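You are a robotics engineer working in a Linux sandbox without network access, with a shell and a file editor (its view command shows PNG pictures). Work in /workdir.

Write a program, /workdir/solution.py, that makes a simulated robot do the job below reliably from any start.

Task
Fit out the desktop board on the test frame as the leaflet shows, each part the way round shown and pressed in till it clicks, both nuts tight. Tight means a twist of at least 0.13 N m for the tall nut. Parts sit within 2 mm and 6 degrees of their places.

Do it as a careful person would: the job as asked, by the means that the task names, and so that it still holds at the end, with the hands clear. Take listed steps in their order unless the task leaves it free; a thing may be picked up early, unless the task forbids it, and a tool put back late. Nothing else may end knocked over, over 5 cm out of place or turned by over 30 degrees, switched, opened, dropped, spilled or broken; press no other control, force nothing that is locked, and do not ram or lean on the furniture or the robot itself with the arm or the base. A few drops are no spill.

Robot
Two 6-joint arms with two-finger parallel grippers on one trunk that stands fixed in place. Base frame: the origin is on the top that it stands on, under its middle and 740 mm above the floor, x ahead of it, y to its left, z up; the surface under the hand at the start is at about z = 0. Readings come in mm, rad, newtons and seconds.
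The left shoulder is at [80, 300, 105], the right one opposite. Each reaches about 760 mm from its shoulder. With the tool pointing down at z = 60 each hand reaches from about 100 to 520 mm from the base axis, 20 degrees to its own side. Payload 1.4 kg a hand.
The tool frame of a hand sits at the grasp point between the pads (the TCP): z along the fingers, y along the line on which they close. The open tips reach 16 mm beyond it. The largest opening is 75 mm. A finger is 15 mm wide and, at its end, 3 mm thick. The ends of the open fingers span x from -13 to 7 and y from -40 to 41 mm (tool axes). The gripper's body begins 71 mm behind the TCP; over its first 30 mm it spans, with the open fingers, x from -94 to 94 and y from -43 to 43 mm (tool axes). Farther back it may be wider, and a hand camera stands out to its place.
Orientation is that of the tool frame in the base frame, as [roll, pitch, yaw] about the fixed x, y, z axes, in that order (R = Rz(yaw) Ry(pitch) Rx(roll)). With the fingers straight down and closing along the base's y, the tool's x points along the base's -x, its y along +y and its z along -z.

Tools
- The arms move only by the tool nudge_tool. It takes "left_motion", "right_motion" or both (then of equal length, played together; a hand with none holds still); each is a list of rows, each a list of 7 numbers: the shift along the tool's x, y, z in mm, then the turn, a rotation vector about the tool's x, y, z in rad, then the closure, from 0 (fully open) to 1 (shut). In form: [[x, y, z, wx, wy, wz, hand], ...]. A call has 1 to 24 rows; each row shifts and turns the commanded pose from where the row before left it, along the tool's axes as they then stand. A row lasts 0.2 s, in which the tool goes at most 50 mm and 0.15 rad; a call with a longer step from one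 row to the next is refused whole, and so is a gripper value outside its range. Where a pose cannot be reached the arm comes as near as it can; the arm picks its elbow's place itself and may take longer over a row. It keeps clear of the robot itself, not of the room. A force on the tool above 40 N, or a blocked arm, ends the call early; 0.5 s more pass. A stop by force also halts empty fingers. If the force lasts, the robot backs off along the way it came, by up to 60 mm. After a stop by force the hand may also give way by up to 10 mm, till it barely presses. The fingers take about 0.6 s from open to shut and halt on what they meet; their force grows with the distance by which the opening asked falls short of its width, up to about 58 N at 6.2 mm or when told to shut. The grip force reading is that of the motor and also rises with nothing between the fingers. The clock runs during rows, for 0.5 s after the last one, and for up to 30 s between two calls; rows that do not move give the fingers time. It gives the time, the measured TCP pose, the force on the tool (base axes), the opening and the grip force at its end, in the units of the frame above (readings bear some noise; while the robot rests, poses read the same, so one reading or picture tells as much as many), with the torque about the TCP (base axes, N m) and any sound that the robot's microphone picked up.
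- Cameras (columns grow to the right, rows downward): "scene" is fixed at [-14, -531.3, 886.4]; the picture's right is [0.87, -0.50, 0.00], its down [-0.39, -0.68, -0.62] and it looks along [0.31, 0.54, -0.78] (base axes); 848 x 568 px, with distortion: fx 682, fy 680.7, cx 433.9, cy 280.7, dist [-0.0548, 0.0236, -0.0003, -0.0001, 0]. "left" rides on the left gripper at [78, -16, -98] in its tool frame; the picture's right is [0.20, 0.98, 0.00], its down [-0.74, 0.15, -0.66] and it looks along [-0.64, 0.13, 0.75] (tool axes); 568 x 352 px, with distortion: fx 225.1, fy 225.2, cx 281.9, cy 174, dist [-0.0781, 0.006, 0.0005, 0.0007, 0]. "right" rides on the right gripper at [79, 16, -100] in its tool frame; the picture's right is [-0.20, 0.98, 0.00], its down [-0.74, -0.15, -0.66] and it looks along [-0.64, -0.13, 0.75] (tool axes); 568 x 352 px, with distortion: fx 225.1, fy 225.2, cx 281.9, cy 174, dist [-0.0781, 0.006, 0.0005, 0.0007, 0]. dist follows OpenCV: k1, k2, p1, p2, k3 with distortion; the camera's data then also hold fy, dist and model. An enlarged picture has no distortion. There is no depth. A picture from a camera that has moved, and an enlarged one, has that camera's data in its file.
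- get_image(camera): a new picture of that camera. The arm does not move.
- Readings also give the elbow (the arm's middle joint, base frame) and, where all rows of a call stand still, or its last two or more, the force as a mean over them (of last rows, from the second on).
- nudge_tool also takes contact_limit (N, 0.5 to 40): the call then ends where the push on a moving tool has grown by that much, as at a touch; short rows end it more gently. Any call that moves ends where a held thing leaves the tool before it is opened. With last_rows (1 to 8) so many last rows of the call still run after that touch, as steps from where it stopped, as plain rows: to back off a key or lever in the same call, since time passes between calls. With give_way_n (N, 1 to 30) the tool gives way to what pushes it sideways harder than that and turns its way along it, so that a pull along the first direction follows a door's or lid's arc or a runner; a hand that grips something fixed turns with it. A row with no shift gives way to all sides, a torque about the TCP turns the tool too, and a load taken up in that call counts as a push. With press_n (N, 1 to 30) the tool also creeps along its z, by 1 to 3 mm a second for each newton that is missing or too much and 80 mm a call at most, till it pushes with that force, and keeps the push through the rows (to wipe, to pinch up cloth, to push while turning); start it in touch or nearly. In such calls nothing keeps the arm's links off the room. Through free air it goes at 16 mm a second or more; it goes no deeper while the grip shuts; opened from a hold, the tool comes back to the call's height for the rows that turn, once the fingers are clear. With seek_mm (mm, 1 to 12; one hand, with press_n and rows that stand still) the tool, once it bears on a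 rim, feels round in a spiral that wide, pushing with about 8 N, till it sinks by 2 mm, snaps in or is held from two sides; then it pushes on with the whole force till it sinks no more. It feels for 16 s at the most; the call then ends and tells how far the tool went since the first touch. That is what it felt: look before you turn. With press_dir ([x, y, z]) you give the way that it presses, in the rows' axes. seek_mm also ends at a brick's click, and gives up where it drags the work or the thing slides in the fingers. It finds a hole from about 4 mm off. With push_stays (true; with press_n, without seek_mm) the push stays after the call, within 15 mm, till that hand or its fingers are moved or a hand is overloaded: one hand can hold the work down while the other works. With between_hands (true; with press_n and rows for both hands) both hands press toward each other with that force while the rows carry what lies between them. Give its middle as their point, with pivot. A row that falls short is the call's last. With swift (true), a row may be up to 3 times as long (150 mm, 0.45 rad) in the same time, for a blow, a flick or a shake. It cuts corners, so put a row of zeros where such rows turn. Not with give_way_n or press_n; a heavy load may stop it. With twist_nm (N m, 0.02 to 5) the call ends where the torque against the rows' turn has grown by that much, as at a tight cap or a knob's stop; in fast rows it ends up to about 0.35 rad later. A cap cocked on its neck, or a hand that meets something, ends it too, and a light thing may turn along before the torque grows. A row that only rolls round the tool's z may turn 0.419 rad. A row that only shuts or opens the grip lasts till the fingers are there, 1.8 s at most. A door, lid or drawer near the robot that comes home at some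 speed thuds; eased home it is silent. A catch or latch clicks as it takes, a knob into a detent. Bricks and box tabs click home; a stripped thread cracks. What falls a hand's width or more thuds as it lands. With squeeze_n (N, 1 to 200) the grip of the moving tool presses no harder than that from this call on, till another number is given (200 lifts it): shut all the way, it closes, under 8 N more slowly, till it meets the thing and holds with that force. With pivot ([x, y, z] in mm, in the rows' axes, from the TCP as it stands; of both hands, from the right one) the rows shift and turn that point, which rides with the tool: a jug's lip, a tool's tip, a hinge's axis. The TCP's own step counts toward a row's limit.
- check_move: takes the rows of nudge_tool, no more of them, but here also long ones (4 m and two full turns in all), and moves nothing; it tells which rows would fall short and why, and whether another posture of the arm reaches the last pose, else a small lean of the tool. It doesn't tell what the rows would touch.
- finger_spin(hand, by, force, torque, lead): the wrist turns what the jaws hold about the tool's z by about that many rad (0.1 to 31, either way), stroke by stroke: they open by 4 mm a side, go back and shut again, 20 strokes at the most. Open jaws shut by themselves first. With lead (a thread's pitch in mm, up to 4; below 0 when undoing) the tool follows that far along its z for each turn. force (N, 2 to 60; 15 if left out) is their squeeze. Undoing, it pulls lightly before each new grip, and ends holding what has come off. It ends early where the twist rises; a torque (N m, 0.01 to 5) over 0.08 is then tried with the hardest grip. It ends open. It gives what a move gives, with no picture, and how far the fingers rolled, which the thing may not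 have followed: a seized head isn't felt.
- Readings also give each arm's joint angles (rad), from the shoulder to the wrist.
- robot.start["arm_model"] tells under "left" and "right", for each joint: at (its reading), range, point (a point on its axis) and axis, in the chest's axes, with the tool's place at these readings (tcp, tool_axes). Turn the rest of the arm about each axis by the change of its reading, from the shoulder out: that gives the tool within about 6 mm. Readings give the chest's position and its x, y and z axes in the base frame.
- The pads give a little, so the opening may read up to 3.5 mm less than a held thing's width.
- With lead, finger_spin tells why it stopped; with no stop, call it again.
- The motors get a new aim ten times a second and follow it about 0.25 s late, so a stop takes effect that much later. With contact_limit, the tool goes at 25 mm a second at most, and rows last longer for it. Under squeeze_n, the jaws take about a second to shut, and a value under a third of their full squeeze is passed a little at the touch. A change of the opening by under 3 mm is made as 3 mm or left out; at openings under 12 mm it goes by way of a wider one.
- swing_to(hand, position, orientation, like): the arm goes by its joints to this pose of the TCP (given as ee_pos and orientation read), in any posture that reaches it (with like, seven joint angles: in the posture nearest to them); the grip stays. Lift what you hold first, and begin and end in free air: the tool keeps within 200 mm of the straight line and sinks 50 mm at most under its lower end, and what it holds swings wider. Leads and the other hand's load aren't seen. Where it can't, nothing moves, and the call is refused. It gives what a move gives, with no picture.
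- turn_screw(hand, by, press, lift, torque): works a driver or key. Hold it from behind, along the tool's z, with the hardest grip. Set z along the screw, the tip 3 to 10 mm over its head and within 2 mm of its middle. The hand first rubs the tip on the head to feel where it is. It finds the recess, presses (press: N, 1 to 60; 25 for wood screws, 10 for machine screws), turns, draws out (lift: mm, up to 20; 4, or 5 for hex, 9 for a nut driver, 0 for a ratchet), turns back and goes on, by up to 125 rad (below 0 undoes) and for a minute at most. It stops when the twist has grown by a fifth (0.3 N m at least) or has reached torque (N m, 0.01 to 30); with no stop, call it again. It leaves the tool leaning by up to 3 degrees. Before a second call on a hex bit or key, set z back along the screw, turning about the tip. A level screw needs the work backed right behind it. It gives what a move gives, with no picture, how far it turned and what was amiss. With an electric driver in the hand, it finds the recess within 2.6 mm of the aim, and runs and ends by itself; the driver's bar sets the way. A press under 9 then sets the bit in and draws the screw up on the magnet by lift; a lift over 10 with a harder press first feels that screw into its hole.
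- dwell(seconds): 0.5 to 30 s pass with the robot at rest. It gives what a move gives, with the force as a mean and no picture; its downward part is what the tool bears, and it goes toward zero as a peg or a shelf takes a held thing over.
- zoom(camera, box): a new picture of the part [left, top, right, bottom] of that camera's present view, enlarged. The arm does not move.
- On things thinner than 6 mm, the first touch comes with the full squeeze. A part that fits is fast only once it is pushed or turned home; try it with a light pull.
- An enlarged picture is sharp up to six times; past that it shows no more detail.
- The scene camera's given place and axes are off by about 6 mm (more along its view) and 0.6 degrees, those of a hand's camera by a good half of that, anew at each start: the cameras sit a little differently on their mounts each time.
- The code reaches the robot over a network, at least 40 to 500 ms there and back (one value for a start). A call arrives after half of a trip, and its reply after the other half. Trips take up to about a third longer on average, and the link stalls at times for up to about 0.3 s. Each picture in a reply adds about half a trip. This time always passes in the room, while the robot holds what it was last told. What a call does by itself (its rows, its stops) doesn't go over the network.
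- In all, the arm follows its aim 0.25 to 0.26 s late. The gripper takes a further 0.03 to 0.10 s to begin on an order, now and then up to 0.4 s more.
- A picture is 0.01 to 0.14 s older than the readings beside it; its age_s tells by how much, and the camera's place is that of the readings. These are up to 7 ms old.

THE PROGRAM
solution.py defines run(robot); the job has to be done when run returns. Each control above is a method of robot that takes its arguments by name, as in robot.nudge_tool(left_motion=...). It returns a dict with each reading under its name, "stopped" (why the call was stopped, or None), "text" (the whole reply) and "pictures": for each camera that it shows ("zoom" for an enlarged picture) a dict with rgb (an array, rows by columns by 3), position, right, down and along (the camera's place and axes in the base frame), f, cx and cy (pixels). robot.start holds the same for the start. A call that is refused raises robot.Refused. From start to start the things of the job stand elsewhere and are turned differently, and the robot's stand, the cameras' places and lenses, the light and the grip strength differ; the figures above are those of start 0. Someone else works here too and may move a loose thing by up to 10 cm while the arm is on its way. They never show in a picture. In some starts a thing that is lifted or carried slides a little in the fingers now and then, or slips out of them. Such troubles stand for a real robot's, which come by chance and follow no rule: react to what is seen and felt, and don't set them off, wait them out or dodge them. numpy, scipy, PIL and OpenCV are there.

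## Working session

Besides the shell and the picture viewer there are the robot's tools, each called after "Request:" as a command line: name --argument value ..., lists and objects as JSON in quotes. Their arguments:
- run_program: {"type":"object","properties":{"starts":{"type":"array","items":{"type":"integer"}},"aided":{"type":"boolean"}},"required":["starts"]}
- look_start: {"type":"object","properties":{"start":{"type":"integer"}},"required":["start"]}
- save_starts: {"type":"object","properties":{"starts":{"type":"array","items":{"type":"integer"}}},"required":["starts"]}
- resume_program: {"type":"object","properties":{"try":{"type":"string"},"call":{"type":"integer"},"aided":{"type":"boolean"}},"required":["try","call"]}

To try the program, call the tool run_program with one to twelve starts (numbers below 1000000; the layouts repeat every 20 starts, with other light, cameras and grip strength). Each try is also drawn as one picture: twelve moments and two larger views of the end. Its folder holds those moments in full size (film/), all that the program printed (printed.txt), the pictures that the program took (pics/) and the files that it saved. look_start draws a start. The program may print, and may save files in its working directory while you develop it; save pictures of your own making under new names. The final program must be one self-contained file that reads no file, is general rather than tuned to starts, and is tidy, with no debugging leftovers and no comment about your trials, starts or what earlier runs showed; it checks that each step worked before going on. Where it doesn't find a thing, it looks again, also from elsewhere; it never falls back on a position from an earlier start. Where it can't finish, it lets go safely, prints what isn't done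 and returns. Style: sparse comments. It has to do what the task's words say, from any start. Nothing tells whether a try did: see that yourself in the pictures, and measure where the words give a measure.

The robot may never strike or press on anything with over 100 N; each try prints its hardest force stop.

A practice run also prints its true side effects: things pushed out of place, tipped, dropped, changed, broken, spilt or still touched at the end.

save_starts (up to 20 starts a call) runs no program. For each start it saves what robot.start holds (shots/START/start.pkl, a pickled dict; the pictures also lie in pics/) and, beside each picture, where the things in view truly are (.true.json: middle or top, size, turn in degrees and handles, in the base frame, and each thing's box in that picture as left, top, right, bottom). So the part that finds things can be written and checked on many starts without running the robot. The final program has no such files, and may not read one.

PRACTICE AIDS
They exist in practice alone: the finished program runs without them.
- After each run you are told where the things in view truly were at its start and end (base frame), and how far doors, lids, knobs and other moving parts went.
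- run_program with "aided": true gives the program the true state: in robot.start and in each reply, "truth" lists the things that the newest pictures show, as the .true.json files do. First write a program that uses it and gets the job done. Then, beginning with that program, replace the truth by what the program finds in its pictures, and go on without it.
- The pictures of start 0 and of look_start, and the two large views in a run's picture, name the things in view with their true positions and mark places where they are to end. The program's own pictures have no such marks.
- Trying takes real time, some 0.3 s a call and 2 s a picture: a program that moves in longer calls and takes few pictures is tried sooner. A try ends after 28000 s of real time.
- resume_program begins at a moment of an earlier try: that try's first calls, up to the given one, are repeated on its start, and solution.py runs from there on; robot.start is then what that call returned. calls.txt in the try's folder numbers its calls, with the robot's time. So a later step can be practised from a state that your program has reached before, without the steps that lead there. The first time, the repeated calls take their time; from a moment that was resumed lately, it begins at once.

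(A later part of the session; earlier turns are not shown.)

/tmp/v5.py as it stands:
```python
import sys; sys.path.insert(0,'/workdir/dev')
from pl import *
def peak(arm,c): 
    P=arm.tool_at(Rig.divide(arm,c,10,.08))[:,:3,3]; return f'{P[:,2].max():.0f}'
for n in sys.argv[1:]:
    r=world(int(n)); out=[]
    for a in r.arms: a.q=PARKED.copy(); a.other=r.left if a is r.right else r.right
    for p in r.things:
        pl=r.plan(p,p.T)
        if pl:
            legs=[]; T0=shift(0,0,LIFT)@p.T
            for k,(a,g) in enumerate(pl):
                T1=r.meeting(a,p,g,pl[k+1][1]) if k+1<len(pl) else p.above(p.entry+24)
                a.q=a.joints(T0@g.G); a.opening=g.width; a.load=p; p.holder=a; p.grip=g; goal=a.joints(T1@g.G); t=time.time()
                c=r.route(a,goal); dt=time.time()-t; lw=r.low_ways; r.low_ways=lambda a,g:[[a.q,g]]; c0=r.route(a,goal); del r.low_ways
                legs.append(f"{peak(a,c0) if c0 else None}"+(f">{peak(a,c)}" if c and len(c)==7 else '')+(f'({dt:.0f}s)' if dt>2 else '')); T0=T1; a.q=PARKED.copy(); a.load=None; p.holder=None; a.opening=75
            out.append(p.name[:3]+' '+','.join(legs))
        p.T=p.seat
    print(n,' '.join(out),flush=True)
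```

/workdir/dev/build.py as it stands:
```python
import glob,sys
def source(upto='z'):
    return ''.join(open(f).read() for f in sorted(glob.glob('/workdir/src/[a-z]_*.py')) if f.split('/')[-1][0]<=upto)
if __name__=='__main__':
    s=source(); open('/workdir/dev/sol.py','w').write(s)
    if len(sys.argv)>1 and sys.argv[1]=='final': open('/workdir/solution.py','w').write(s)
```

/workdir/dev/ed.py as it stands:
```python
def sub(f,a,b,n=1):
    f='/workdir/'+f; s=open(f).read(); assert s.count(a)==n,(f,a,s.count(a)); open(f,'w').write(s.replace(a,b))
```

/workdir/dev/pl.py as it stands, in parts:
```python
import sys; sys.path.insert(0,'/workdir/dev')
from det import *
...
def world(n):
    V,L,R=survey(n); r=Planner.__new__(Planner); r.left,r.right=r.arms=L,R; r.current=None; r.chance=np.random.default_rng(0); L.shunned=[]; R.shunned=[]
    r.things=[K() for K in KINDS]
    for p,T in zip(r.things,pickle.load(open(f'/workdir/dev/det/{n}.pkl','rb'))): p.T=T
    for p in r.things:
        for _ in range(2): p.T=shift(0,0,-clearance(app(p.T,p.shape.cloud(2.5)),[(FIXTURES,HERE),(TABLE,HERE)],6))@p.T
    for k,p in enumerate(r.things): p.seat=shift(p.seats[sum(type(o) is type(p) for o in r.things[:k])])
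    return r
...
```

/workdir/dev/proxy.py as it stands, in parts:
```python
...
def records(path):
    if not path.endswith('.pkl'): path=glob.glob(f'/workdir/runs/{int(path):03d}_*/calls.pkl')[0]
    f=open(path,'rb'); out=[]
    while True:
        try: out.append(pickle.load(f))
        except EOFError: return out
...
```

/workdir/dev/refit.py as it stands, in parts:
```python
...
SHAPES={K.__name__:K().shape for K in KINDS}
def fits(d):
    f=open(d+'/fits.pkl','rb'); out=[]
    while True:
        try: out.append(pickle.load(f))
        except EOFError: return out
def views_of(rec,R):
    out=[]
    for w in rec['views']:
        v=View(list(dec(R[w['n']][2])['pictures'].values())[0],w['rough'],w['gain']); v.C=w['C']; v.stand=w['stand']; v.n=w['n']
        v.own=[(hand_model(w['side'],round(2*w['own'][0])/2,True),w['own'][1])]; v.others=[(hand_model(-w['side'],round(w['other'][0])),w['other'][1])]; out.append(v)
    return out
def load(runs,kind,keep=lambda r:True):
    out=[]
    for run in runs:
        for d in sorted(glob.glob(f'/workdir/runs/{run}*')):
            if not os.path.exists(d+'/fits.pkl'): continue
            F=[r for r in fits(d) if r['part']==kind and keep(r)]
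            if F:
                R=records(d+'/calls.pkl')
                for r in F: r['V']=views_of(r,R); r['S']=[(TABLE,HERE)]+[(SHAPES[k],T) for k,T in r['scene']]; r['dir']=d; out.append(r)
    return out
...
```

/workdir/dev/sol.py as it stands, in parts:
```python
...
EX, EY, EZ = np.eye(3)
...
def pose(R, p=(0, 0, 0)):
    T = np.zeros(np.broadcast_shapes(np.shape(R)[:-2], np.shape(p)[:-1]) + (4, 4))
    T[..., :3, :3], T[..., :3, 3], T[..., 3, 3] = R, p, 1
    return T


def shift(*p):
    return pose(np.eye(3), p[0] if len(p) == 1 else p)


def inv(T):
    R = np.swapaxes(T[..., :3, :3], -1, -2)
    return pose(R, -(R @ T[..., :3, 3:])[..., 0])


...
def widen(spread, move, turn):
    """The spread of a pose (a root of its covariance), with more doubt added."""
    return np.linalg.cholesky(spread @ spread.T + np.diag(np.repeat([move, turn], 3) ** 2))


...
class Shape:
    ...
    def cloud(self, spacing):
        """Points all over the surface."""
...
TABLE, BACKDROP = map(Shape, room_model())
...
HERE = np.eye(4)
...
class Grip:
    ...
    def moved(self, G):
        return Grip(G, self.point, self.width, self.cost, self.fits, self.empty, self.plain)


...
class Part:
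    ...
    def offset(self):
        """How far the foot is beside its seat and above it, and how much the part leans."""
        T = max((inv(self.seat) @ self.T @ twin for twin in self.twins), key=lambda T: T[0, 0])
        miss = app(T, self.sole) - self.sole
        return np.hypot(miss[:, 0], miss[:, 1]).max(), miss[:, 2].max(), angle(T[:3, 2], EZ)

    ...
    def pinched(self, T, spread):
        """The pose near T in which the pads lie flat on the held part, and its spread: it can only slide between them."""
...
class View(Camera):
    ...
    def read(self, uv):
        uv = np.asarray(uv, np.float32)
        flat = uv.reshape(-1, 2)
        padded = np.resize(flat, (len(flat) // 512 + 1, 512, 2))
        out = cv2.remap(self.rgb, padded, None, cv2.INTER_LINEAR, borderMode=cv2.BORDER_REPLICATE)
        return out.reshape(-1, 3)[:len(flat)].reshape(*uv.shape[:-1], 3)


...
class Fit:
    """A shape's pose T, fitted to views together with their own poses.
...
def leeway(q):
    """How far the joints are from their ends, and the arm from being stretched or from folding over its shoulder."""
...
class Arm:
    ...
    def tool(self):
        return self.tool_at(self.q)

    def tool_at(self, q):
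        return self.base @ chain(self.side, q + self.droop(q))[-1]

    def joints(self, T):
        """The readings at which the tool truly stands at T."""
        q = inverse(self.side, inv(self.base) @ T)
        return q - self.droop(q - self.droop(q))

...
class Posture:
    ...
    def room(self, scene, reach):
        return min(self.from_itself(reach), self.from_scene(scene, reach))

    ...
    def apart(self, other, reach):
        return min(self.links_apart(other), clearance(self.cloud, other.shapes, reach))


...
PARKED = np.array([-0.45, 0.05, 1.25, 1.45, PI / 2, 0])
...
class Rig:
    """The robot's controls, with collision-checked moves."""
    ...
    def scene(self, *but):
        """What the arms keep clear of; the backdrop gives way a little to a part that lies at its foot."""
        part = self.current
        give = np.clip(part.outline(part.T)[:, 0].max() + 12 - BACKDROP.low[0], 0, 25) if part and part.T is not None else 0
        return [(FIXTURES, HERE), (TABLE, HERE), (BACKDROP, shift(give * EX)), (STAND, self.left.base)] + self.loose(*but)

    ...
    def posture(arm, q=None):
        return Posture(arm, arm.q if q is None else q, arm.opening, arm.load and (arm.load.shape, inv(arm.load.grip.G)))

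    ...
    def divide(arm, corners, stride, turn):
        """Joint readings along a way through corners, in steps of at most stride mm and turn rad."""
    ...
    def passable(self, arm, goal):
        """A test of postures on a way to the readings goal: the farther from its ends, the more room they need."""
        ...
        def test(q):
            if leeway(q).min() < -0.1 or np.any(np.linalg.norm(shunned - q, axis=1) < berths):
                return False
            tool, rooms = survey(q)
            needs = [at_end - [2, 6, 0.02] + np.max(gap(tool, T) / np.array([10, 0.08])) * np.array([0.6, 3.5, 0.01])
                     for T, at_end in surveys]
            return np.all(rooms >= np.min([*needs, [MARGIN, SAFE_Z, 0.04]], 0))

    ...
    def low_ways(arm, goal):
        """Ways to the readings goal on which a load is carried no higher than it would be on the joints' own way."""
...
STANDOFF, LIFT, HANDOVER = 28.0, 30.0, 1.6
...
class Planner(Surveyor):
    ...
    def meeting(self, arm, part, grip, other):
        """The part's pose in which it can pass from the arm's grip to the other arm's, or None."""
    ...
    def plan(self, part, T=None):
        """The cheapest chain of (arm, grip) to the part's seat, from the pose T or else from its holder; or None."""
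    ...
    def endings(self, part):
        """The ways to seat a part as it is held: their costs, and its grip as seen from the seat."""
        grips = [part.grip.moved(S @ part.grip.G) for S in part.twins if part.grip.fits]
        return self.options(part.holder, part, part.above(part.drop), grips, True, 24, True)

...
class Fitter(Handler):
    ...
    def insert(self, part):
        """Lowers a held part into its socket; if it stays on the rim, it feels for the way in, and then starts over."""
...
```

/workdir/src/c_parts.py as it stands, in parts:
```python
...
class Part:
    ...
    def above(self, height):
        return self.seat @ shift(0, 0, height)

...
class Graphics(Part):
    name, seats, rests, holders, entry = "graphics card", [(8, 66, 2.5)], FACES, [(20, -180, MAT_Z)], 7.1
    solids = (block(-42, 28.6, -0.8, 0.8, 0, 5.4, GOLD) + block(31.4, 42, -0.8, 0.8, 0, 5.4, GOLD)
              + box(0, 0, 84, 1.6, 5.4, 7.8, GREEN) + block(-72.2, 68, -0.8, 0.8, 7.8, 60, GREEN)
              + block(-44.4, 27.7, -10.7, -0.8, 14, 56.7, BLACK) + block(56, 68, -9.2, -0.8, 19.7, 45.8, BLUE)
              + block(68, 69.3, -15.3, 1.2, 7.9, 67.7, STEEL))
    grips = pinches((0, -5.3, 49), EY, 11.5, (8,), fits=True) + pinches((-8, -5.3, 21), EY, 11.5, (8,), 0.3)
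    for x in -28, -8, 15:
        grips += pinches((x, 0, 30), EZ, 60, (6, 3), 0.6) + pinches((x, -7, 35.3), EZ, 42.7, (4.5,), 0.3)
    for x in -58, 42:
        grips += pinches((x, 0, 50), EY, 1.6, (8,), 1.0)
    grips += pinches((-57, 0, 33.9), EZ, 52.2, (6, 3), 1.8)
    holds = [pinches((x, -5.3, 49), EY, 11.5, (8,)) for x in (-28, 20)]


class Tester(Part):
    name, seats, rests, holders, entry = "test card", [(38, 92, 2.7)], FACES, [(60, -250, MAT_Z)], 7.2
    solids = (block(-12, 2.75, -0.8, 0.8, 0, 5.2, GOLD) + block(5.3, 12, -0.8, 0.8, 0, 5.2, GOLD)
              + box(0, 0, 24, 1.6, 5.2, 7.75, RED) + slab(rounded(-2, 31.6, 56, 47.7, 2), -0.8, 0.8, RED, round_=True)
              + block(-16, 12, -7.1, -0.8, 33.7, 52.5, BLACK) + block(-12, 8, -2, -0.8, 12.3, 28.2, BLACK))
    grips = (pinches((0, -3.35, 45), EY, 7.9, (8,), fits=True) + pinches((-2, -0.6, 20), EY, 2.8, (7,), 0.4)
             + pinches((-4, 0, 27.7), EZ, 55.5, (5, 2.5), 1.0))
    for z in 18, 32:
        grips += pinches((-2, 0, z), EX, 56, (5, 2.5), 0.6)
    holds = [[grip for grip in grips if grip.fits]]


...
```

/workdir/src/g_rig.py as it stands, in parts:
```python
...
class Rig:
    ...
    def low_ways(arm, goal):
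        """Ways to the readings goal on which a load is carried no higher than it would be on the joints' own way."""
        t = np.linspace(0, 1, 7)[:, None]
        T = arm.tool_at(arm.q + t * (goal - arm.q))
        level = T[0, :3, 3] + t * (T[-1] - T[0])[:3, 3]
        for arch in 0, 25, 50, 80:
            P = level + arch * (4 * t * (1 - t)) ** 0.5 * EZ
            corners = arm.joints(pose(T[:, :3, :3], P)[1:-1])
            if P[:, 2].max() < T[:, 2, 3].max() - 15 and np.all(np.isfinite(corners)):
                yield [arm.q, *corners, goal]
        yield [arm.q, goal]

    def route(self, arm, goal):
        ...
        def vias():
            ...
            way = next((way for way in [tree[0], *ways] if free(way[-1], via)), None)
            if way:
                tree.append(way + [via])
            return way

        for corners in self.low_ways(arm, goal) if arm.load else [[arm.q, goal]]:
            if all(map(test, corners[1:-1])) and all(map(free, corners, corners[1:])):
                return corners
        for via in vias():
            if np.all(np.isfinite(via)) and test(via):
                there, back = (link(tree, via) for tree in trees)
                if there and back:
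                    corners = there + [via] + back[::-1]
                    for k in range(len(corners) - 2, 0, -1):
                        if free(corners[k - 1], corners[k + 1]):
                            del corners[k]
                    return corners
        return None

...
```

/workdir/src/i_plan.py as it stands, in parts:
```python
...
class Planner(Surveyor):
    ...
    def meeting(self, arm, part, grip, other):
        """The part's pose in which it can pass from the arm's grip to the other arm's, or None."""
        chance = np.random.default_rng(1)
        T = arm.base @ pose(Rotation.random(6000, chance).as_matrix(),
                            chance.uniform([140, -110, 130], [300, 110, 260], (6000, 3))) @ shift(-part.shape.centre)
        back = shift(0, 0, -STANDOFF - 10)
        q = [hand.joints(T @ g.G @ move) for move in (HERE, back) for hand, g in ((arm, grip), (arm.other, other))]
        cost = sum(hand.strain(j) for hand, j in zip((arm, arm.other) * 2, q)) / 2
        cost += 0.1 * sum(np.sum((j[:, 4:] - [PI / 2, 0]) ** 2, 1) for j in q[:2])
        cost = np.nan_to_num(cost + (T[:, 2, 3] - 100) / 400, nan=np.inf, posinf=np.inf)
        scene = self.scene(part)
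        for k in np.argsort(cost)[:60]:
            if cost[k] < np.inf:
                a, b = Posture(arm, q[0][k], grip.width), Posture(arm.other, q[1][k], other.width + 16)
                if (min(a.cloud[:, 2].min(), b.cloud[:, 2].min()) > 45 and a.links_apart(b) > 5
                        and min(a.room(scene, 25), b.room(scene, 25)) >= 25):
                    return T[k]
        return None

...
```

```bash
cd /workdir; python3 - <<'E'
import sys; sys.path.insert(0,'/workdir/dev')
from ed import sub
sub('src/c_parts.py','EY, 11.5,','EY, 12.1,',3)
sub('src/c_parts.py','-5.3, ','-5.25, ',3)
sub('src/c_parts.py','(0, -3.35, 45)','(0, -3.25, 45)')
E
python3 dev/build.py; cat > /tmp/v6.py <<'E'
import sys; sys.path.insert(0,'/workdir/dev')
from pl import *
r=world(0)
for a in r.arms: print(a.q.round(2),a.opening,a.other.name,a.other is (r.left if a is r.right else r.right)); a.q=PARKED.copy()
for p in r.things:
    pl=r.plan(p,p.T)
    if p.name in('boot stick','nut'):
        a,g=pl[0]; T0=shift(0,0,LIFT)@p.T; T1=r.meeting(a,p,g,pl[1][1]) if len(pl)>1 else p.above(p.entry+24)
        a.q=a.joints(T0@g.G); a.opening=g.width; a.load=p; p.holder=a; p.grip=g; goal=a.joints(T1@g.G)
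        print(p.name,a.name,a.q.round(2),goal.round(2)); test=r.passable(a,goal)
        for c in r.low_ways(a,goal):
            print(len(c)); 
            for q in Rig.divide(a,c,25,.3):
                P=r.posture(a,q); print('  ',P.tool[:3,3].round(),test(q),round(P.room(r.scene(),10)),round(P.apart(r.posture(a.other),10)),round(P.cloud[:,2].min()),leeway(q).min().round(2))
        a.q=PARKED.copy(); a.load=None; p.holder=None; a.opening=75
    p.T=p.seat
E
python3 /tmp/v6.py | head -70
```

```text
[-0.44  0.05  1.23  1.46  1.58  0.  ] 74.9 right True
[-0.44  0.05  1.24  1.45  1.59  0.01] 74.6 left True
nut left [-0.19 -0.13  2.26  1.15  1.52  0.96] [0.93 0.02 1.92 0.76 0.89 1.87]
2
   [-117.  287.   29.] True 10 10 9 0.39
   [-103.  268.   32.] True 10 10 12 0.41
   [-91. 248.  36.] False 10 10 15 0.44
   [-82. 227.  40.] False 10 10 20 0.46
   [-74. 206.  45.] False 10 10 25 0.49
   [-70. 183.  51.] False 10 10 30 0.51
   [-67. 161.  57.] False 10 10 36 0.53
   [-67. 138.  63.] False 10 10 42 0.55
   [-68. 116.  70.] False 10 10 48 0.57
   [-72.  94.  77.] True 10 10 55 0.59
   [-78.  72.  84.] True 10 10 62 0.56
   [-86.  51.  92.] True 10 10 70 0.51
   [-95.  31.  99.] True 10 10 77 0.47
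   [-106.   12.  107.] True 10 10 85 0.42
   [-119.   -7.  115.] True 10 10 93 0.37
   [-133.  -24.  123.] True 10 10 101 0.33
   [-148.  -40.  131.] True 10 10 109 0.28
   [-165.  -54.  140.] True 10 10 114 0.24
   [-183.  -68.  148.] True 10 10 119 0.19
nut right [1.28 0.74 1.12 0.75 1.68 0.58] [0.31 0.2  1.82 1.08 0.85 1.05]
2
   [-140.  217.   29.] True 10 10 1 0.29
   [-124.  199.   31.] True 10 10 4 0.31
   [-110.  181.   33.] False 10 10 8 0.33
   [-97. 162.  36.] False 10 10 13 0.35
   [-85. 142.  39.] False 10 10 18 0.37
   [-74. 121.  43.] False 10 10 24 0.39
   [-65.  99.  47.] False 10 10 29 0.42
   [-58.  78.  52.] False 10 10 34 0.44
   [-52.  56.  58.] False 10 10 40 0.47
   [-48.  34.  65.] False 10 10 46 0.49
   [-45.  12.  72.] True 10 10 53 0.52
   [-43. -10.  80.] True 10 10 62 0.54
   [-42. -32.  90.] True 10 10 71 0.52
   [-43. -53. 100.] True 10 10 81 0.49
   [-44. -74. 111.] True 10 10 85 0.46
boot stick right [-0.06 -0.22  2.16  1.15  1.83  1.5 ] [0.64 0.86 0.65 1.79 1.78 2.22]
7
   [ -70. -312.   58.] True 10 10 11 0.39
   [ -58. -291.   60.] False 10 10 13 0.36
   [ -48. -269.   62.] False 10 10 15 0.34
   [ -37. -248.   64.] False 10 10 17 0.3
   [ -27. -227.   66.] False 10 10 19 0.23
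   [ -16. -206.   68.] False 10 10 21 0.16
   [  -5. -184.   70.] False 10 10 23 0.11
   [   5. -163.   72.] False 10 10 25 0.06
   [  16. -142.   74.] False 10 10 27 0.01
   [  26. -120.   76.] False 10 10 29 -0.03
   [ 37. -99.  78.] False 0 10 32 -0.07
   [ 47. -77.  80.] False -1 10 33 -0.1
   [ 60. -57.  83.] False 10 10 37 -0.13
   [ 68. -35.  83.] False 10 10 36 -0.25
2
   [ -70. -312.   58.] True 10 10 11 0.39
   [ -51. -301.   69.] True 10 10 22 0.34
   [ -33. -288.   79.] True 10 10 32 0.3
   [ -15. -273.   87.] True 10 10 40 0.25
   [   2. -257.   94.] True 10 10 47 0.21
   [  18. -239.  100.] True 10 10 53 0.16
   [  32. -219.  104.] True 10 10 57 0.12
   [  44. -198.  106.] True 10 10 59 0.07
   [  55. -176.  107.] True 10 10 60 0.03
   [  63. -153.  106.] True 10 10 60 -0.02
   [  69. -130.  104.] True 10 10 58 -0.07
   [  73. -106.  101.] False 10 10 54 -0.11
   [ 74. -82.  96.] False 10 10 50 -0.16
```

```bash
cd /workdir; python3 - <<'E'
import sys; sys.path.insert(0,'/workdir/dev')
from ed import sub
sub('src/g_rig.py','''        """Ways to the readings goal on which a load is carried no higher than it would be on the joints' own way."""
        t = np.linspace(0, 1, 7)[:, None]
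        T = arm.tool_at(arm.q + t * (goal - arm.q))
        level = T[0, :3, 3] + t * (T[-1] - T[0])[:3, 3]
        for arch in 0, 25, 50, 80:
            P = level + arch * (4 * t * (1 - t)) ** 0.5 * EZ
            corners = arm.joints(pose(T[:, :3, :3], P)[1:-1])
            if P[:, 2].max() < T[:, 2, 3].max() - 15 and np.all(np.isfinite(corners)):
                yield [arm.q, *corners, goal]
        yield [arm.q, goal]
''','''        """Simple ways to the readings goal, first those that carry a load lowest."""
        t = np.linspace(0, 1, 7)[:, None]
        T = arm.tool_at(arm.q + t * (goal - arm.q))
        ways, own = [(T[:, 2, 3].max() - 15, [arm.q, goal])], T[:, :3, 3]
        line = own[0] + t * (own[-1] - own[0])
        for arch, track in itertools.product((0, 20, 45, 75), (line, np.c_[own[:, :2], line[:, 2]])):
            P = track + arch * (4 * t * (1 - t)) ** 0.5 * EZ
            corners = arm.joints(pose(T[:, :3, :3], P)[1:-1])
            if np.all(np.isfinite(corners)):
                ways.append((P[:, 2].max() + 0.1 * arch, [arm.q, *corners, goal]))
        return [corners for _, corners in sorted(ways, key=lambda way: way[0])]
''')
s=open('/tmp/v5.py').read()
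s=s.replace("goal=a.joints(T1@g.G); t=","goal=a.joints(T1@(g if k+1<len(pl) else r.endings(p)[0][1]).G); t=")
open('/tmp/v5.py','w').write(s)
E
python3 dev/build.py; (python3 /tmp/v5.py 0 1 2 16 > /tmp/d3.txt 2>&1 & python3 /tmp/v5.py 12 17 4 3 > /tmp/d4.txt 2>&1; wait); cat /tmp/d3.txt /tmp/d4.txt | tail -30
```

```text
0 pro 95>84 coo 114>105 nut 148>148,299 nut 111>111,160>140 fan 101>91 mem 112>105 mem 110>105 pow 114>129,135>130 boo 288>117 bee 114,150>143 gra 202>202,197 tes 185
1 pro 80>84 coo 96>104 nut 160,160>160 nut 108>108,165>135 fan 98>91 mem 111>104 mem 115>105 pow 144>144,220>219,213 boo 123>117 bee 118>118,145 gra 135>135,253 tes 158
2 pro 78>84 coo 101>104 nut 168>168,169>169 nut 164,178 fan 98>92 mem 111>104 mem 116>105 pow 209>209,223,215 boo 126>116 bee 161>161,230,226 gra 117>136,221>221,234 tes 158
16 pro 167 coo 100>106 nut 220>220,222 fan 106>110 mem 113>105 mem 113>104 pow 230,233,230 boo 131>116 gra 182>182,185 tes 193
12 pro 82>84 coo 99>105 nut 114,135 nut 114>116,140 fan 96>110 mem 116>107 mem 110>107 pow 228,231,191 boo 124>117 bee 121,128>132 gra 175,146>170 tes 162
17 pro 84>84 coo 99>105 nut 155>155,154>154 nut 295>158,172 fan 101>91 mem 113>105 mem 112>105 pow 228>228,231,229 boo 136>117 bee 211,204>204 gra 137,156>149,149>148 tes 396
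4 pro 83>84 coo 100>105 nut 163>163,159>159 nut 170,175>175 fan 104>91 mem 113>104 mem 114>105 pow 180,183,180>217 boo 129>117 bee 155>155,165 gra 136>151,177>177,187>187 tes 165
3 pro 92>84 coo 97>106 nut 152>152,146,154>154 nut 123>123,200,204>204 fan 103>112 mem 113>105 mem 112>105 pow 162,160>160 boo 133>115 bee 112,154>138 gra 137>137,146>197 tes 130,225,225>257
```

```bash
cd /workdir; python3 - <<'E'
import sys; sys.path.insert(0,'/workdir/dev')
from ed import sub
sub('src/i_plan.py','(T[:, 2, 3] - 100) / 400','(T[:, 2, 3] - 100) / 150')
sub('src/i_plan.py','[140, -110, 130], [300, 110, 260]','[140, -110, 110], [300, 110, 260]')
E
python3 dev/build.py; (python3 /tmp/v5.py 0 1 2 16 > /tmp/d3.txt 2>&1 & python3 /tmp/v5.py 12 17 4 3 > /tmp/d4.txt 2>&1; wait); cat /tmp/d3.txt /tmp/d4.txt | sed -E 's/[0-9]+>//g; s/ (pro|coo|fan|mem|boo) [0-9]+//g' | tail -30
(python3 dev/pl.py 0 1 2 3 4 5 6 8 9 10 > /tmp/d1.txt 2>&1 & python3 dev/pl.py 11 12 13 14 15 16 17 18 19 > /tmp/d2.txt 2>&1; wait); cat /tmp/d1.txt /tmp/d2.txt | sed -E 's/ [a-z]{3} [lr]+-?[0-4]\.[0-9]\/[0-9]+//g' | cut -c1-200
```

```text
0 nut 135,287 nut 97,125 pow 106,103 bee 181,149 gra 137,121 tes 185
1 nut 93,120 nut 133,151 pow 130,216,210 bee 110,129 gra 117,368 tes 158
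2 nut 158,159 nut 136,154 pow 151,184,190 bee 140,230,225 gra 121,220,232 tes 158
16 nut 101,120 pow 229,232,186 gra 122,125 tes 211
12 nut 131,157 nut 97,127 pow 176,187,186 bee 103,117 gra 166,159 tes 162
17 nut 103,124 nut 158,179 pow 176,185,183 bee 165,164 gra 161,156,174 tes 259
4 nut 115,104 nut 98,110 pow 171,175,211 bee 142,153 gra 137,221,233 tes 165
3 nut 127,151,145 nut 149,196,199 pow 128,126 bee 150,157 gra 122,179 tes 217,227,231
0 17s
1 16s
2 14s
3 16s nut lrl6.6/0 tes lrl6.1/15
4 18s
5 15s bee lr5.8/15 tes rlrl6.2/15
6 16s bee rlr5.4/0
8 18s pow rlr5.2/0
9 16s
10 18s bee rl5.0/15
11 14s gra rl5.4/15
12 16s
13 15s bee rl5.2/30
14 16s bee rl5.1/30
15 17s bee rlr5.6/15
16 22s nut NONE nut lr5.3/0 bee NONE
17 19s
18 20s bee rlr5.8/15
19 16s bee NONE
```

```bash
cd /workdir; python3 - <<'E'
import sys; sys.path.insert(0,'/workdir/dev')
from ed import sub
sub('src/g_rig.py','''        for via in vias():
            if np.all(np.isfinite(via)) and test(via):
''','''        ceiling = max(arm.tool_at(q)[2, 3] for q in (arm.q, goal)) + 45 if arm.load else np.inf
        for tried, via in enumerate(vias()):
            if np.all(np.isfinite(via)) and arm.tool_at(via)[2, 3] < ceiling + tried and test(via):
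''')
E
python3 dev/build.py; python3 dev/lint.py; (python3 /tmp/v5.py 0 1 > /tmp/d3.txt 2>&1 & python3 /tmp/v5.py 17 16 > /tmp/d4.txt 2>&1; wait); cat /tmp/d3.txt /tmp/d4.txt | sed -E 's/[0-9]+>//g; s/ (pro|coo|fan|mem|boo) [0-9]+//g' | tail -30
cat > /tmp/v7.py <<'E'
import sys,types; sys.path.insert(0,'/workdir/dev')
from refit import *
# logged held fits redone in sequence with the pinched prior
for run in sys.argv[2:]:
  d=glob.glob(f'/workdir/runs/025_start{run}')[0]; R=records(d+'/calls.pkl'); F=fits(d); line=''; G=None; last=-9
  for b in F:
    if b['part'] not in sys.argv[1].split(',') or not b['held'] or len(b['views'])!=4 or b['a']<.5: continue
    p=getattr(sol,b['part'])(); p.seat=shift(p.seats[0]); h=b['held']; V=views_of(b,R); v=[v for v in V if v.stand==h][0]
    tool=v.rough@v.own[0][1]
    if b['n']-last>6: G=inv(b['T'])@v.C@v.own[0][1]; sp=widen(np.zeros((6,6)),1.5,.03); line+=f"\n{run} {b['n']}:"
    last=b['n']; p.holder=types.SimpleNamespace(tool=tool); p.grip=[g for g in p.grips if g.fits][0].moved(G); blur=1.2
    for v in V: v.doubt=np.diag(np.repeat([0.4+0.6*blur,0.002+0.003*blur],3))
    S=[(TABLE,HERE)]+[(SHAPES[q],T) for q,T in b['scene']]
    f=Fit(p.shape,*p.pinched(p.now,widen(sp,.36,.01)),V,S,blur,True,h,.2); sp=widen(f.spread,.1,.003)
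    v=[v for v in V if v.stand==h][0]; G=inv(f.T)@v.C@v.own[0][1]; p.T=f.T; a=p.offset()[0]; p.T=b['T']
    line+=f" {f.edges*100:.0f}/{b['e']*100:.0f}({a:.1f}/{p.offset()[0]:.1f})"
  print(line,end='')
print()
E
python3 /tmp/v7.py Graphics 21 24 20 | cut -c1-220
```

```text
unused: []
long lines: [] lines 2446
0 nut 135,148 nut 97,125 pow 106,103 bee 181,149 gra 137,121 tes 164
1 nut 93,120 nut 133,151 pow 130,216,210 bee 110,129 gra 117,183 tes 141
17 nut 103,124 nut 130,179 pow 176,185,183 bee 165,164 gra 161,156,174 tes 151
16 nut 101,120 pow 229,232,186 gra 122,125 tes 225

21 1067: 76/79(2.2/2.7) 82/82(2.4/2.4) 69/76(1.3/1.4) 74/77(0.8/1.2) 69/67(1.6/1.7) 83/68(2.4/1.9) 79/67(2.4/1.6) 80/63(3.2/2.0) 72/54(4.8/1.9)
21 1118: 63/61(7.3/1.1) 66/77(8.4/7.5) 78/78(2.5/2.4) 71/78(1.0/1.0) 72/78(1.1/1.2) 78/74(2.4/1.6) 83/73(2.4/1.7) 73/67(3.9/1.9) 72/68(4.1/2.1)
21 1169: 68/67(6.3/2.3) 64/78(5.6/3.8) 82/82(2.9/2.8) 75/81(0.6/1.1) 74/80(1.2/1.5) 70/75(1.2/1.4) 74/77(1.7/1.3) 84/71(3.0/1.5) 84/72(3.2/1.6)
21 1220: 77/69(9.4/3.9) 80/67(8.3/4.7) 73/66(3.9/1.2) 73/73(3.6/2.9) 72/72(2.1/1.8) 83/73(2.7/1.6) 84/68(3.6/1.9) 71/66(4.3/1.8) 63/63(5.6/2.3)
24 996: 74/78(1.4/1.7) 70/75(2.6/2.5) 67/78(5.0/3.4) 70/72(2.3/1.5) 75/75(1.6/1.4) 73/68(3.0/2.0) 83/63(3.9/2.1) 71/57(5.3/2.3) 74/55(6.6/2.4)
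24 1047: 66/56(9.0/2.7) 69/41(11.1/4.9) 69/55(11.7/8.7) 69/60(13.1/3.6) 65/61(12.1/4.2) 62/56(9.8/2.4) 66/52(11.7/2.9) 67/55(14.3/2.8) 80/50(9.7/2.8) 81/56(12.8/2.8)
24 1102: 79/57(12.3/5.4) 79/60(13.9/3.6) 75/59(10.7/2.9) 83/54(12.1/3.2) 82/52(14.4/3.4) 78/53(17.7/2.7) 80/55(15.5/3.3) 82/61(12.9/3.0) 78/56(9.5/2.7)
20 1001: 71/70(4.5/4.4) 65/66(1.3/1.4) 64/65(0.3/0.4) 64/64(0.5/0.4)
```

```bash
cd /workdir; cp dev/sol.py dev/sol_026.py; cat solution.py
```

```text
import sys; sys.path.insert(0,'/workdir/dev')
from full import run
```

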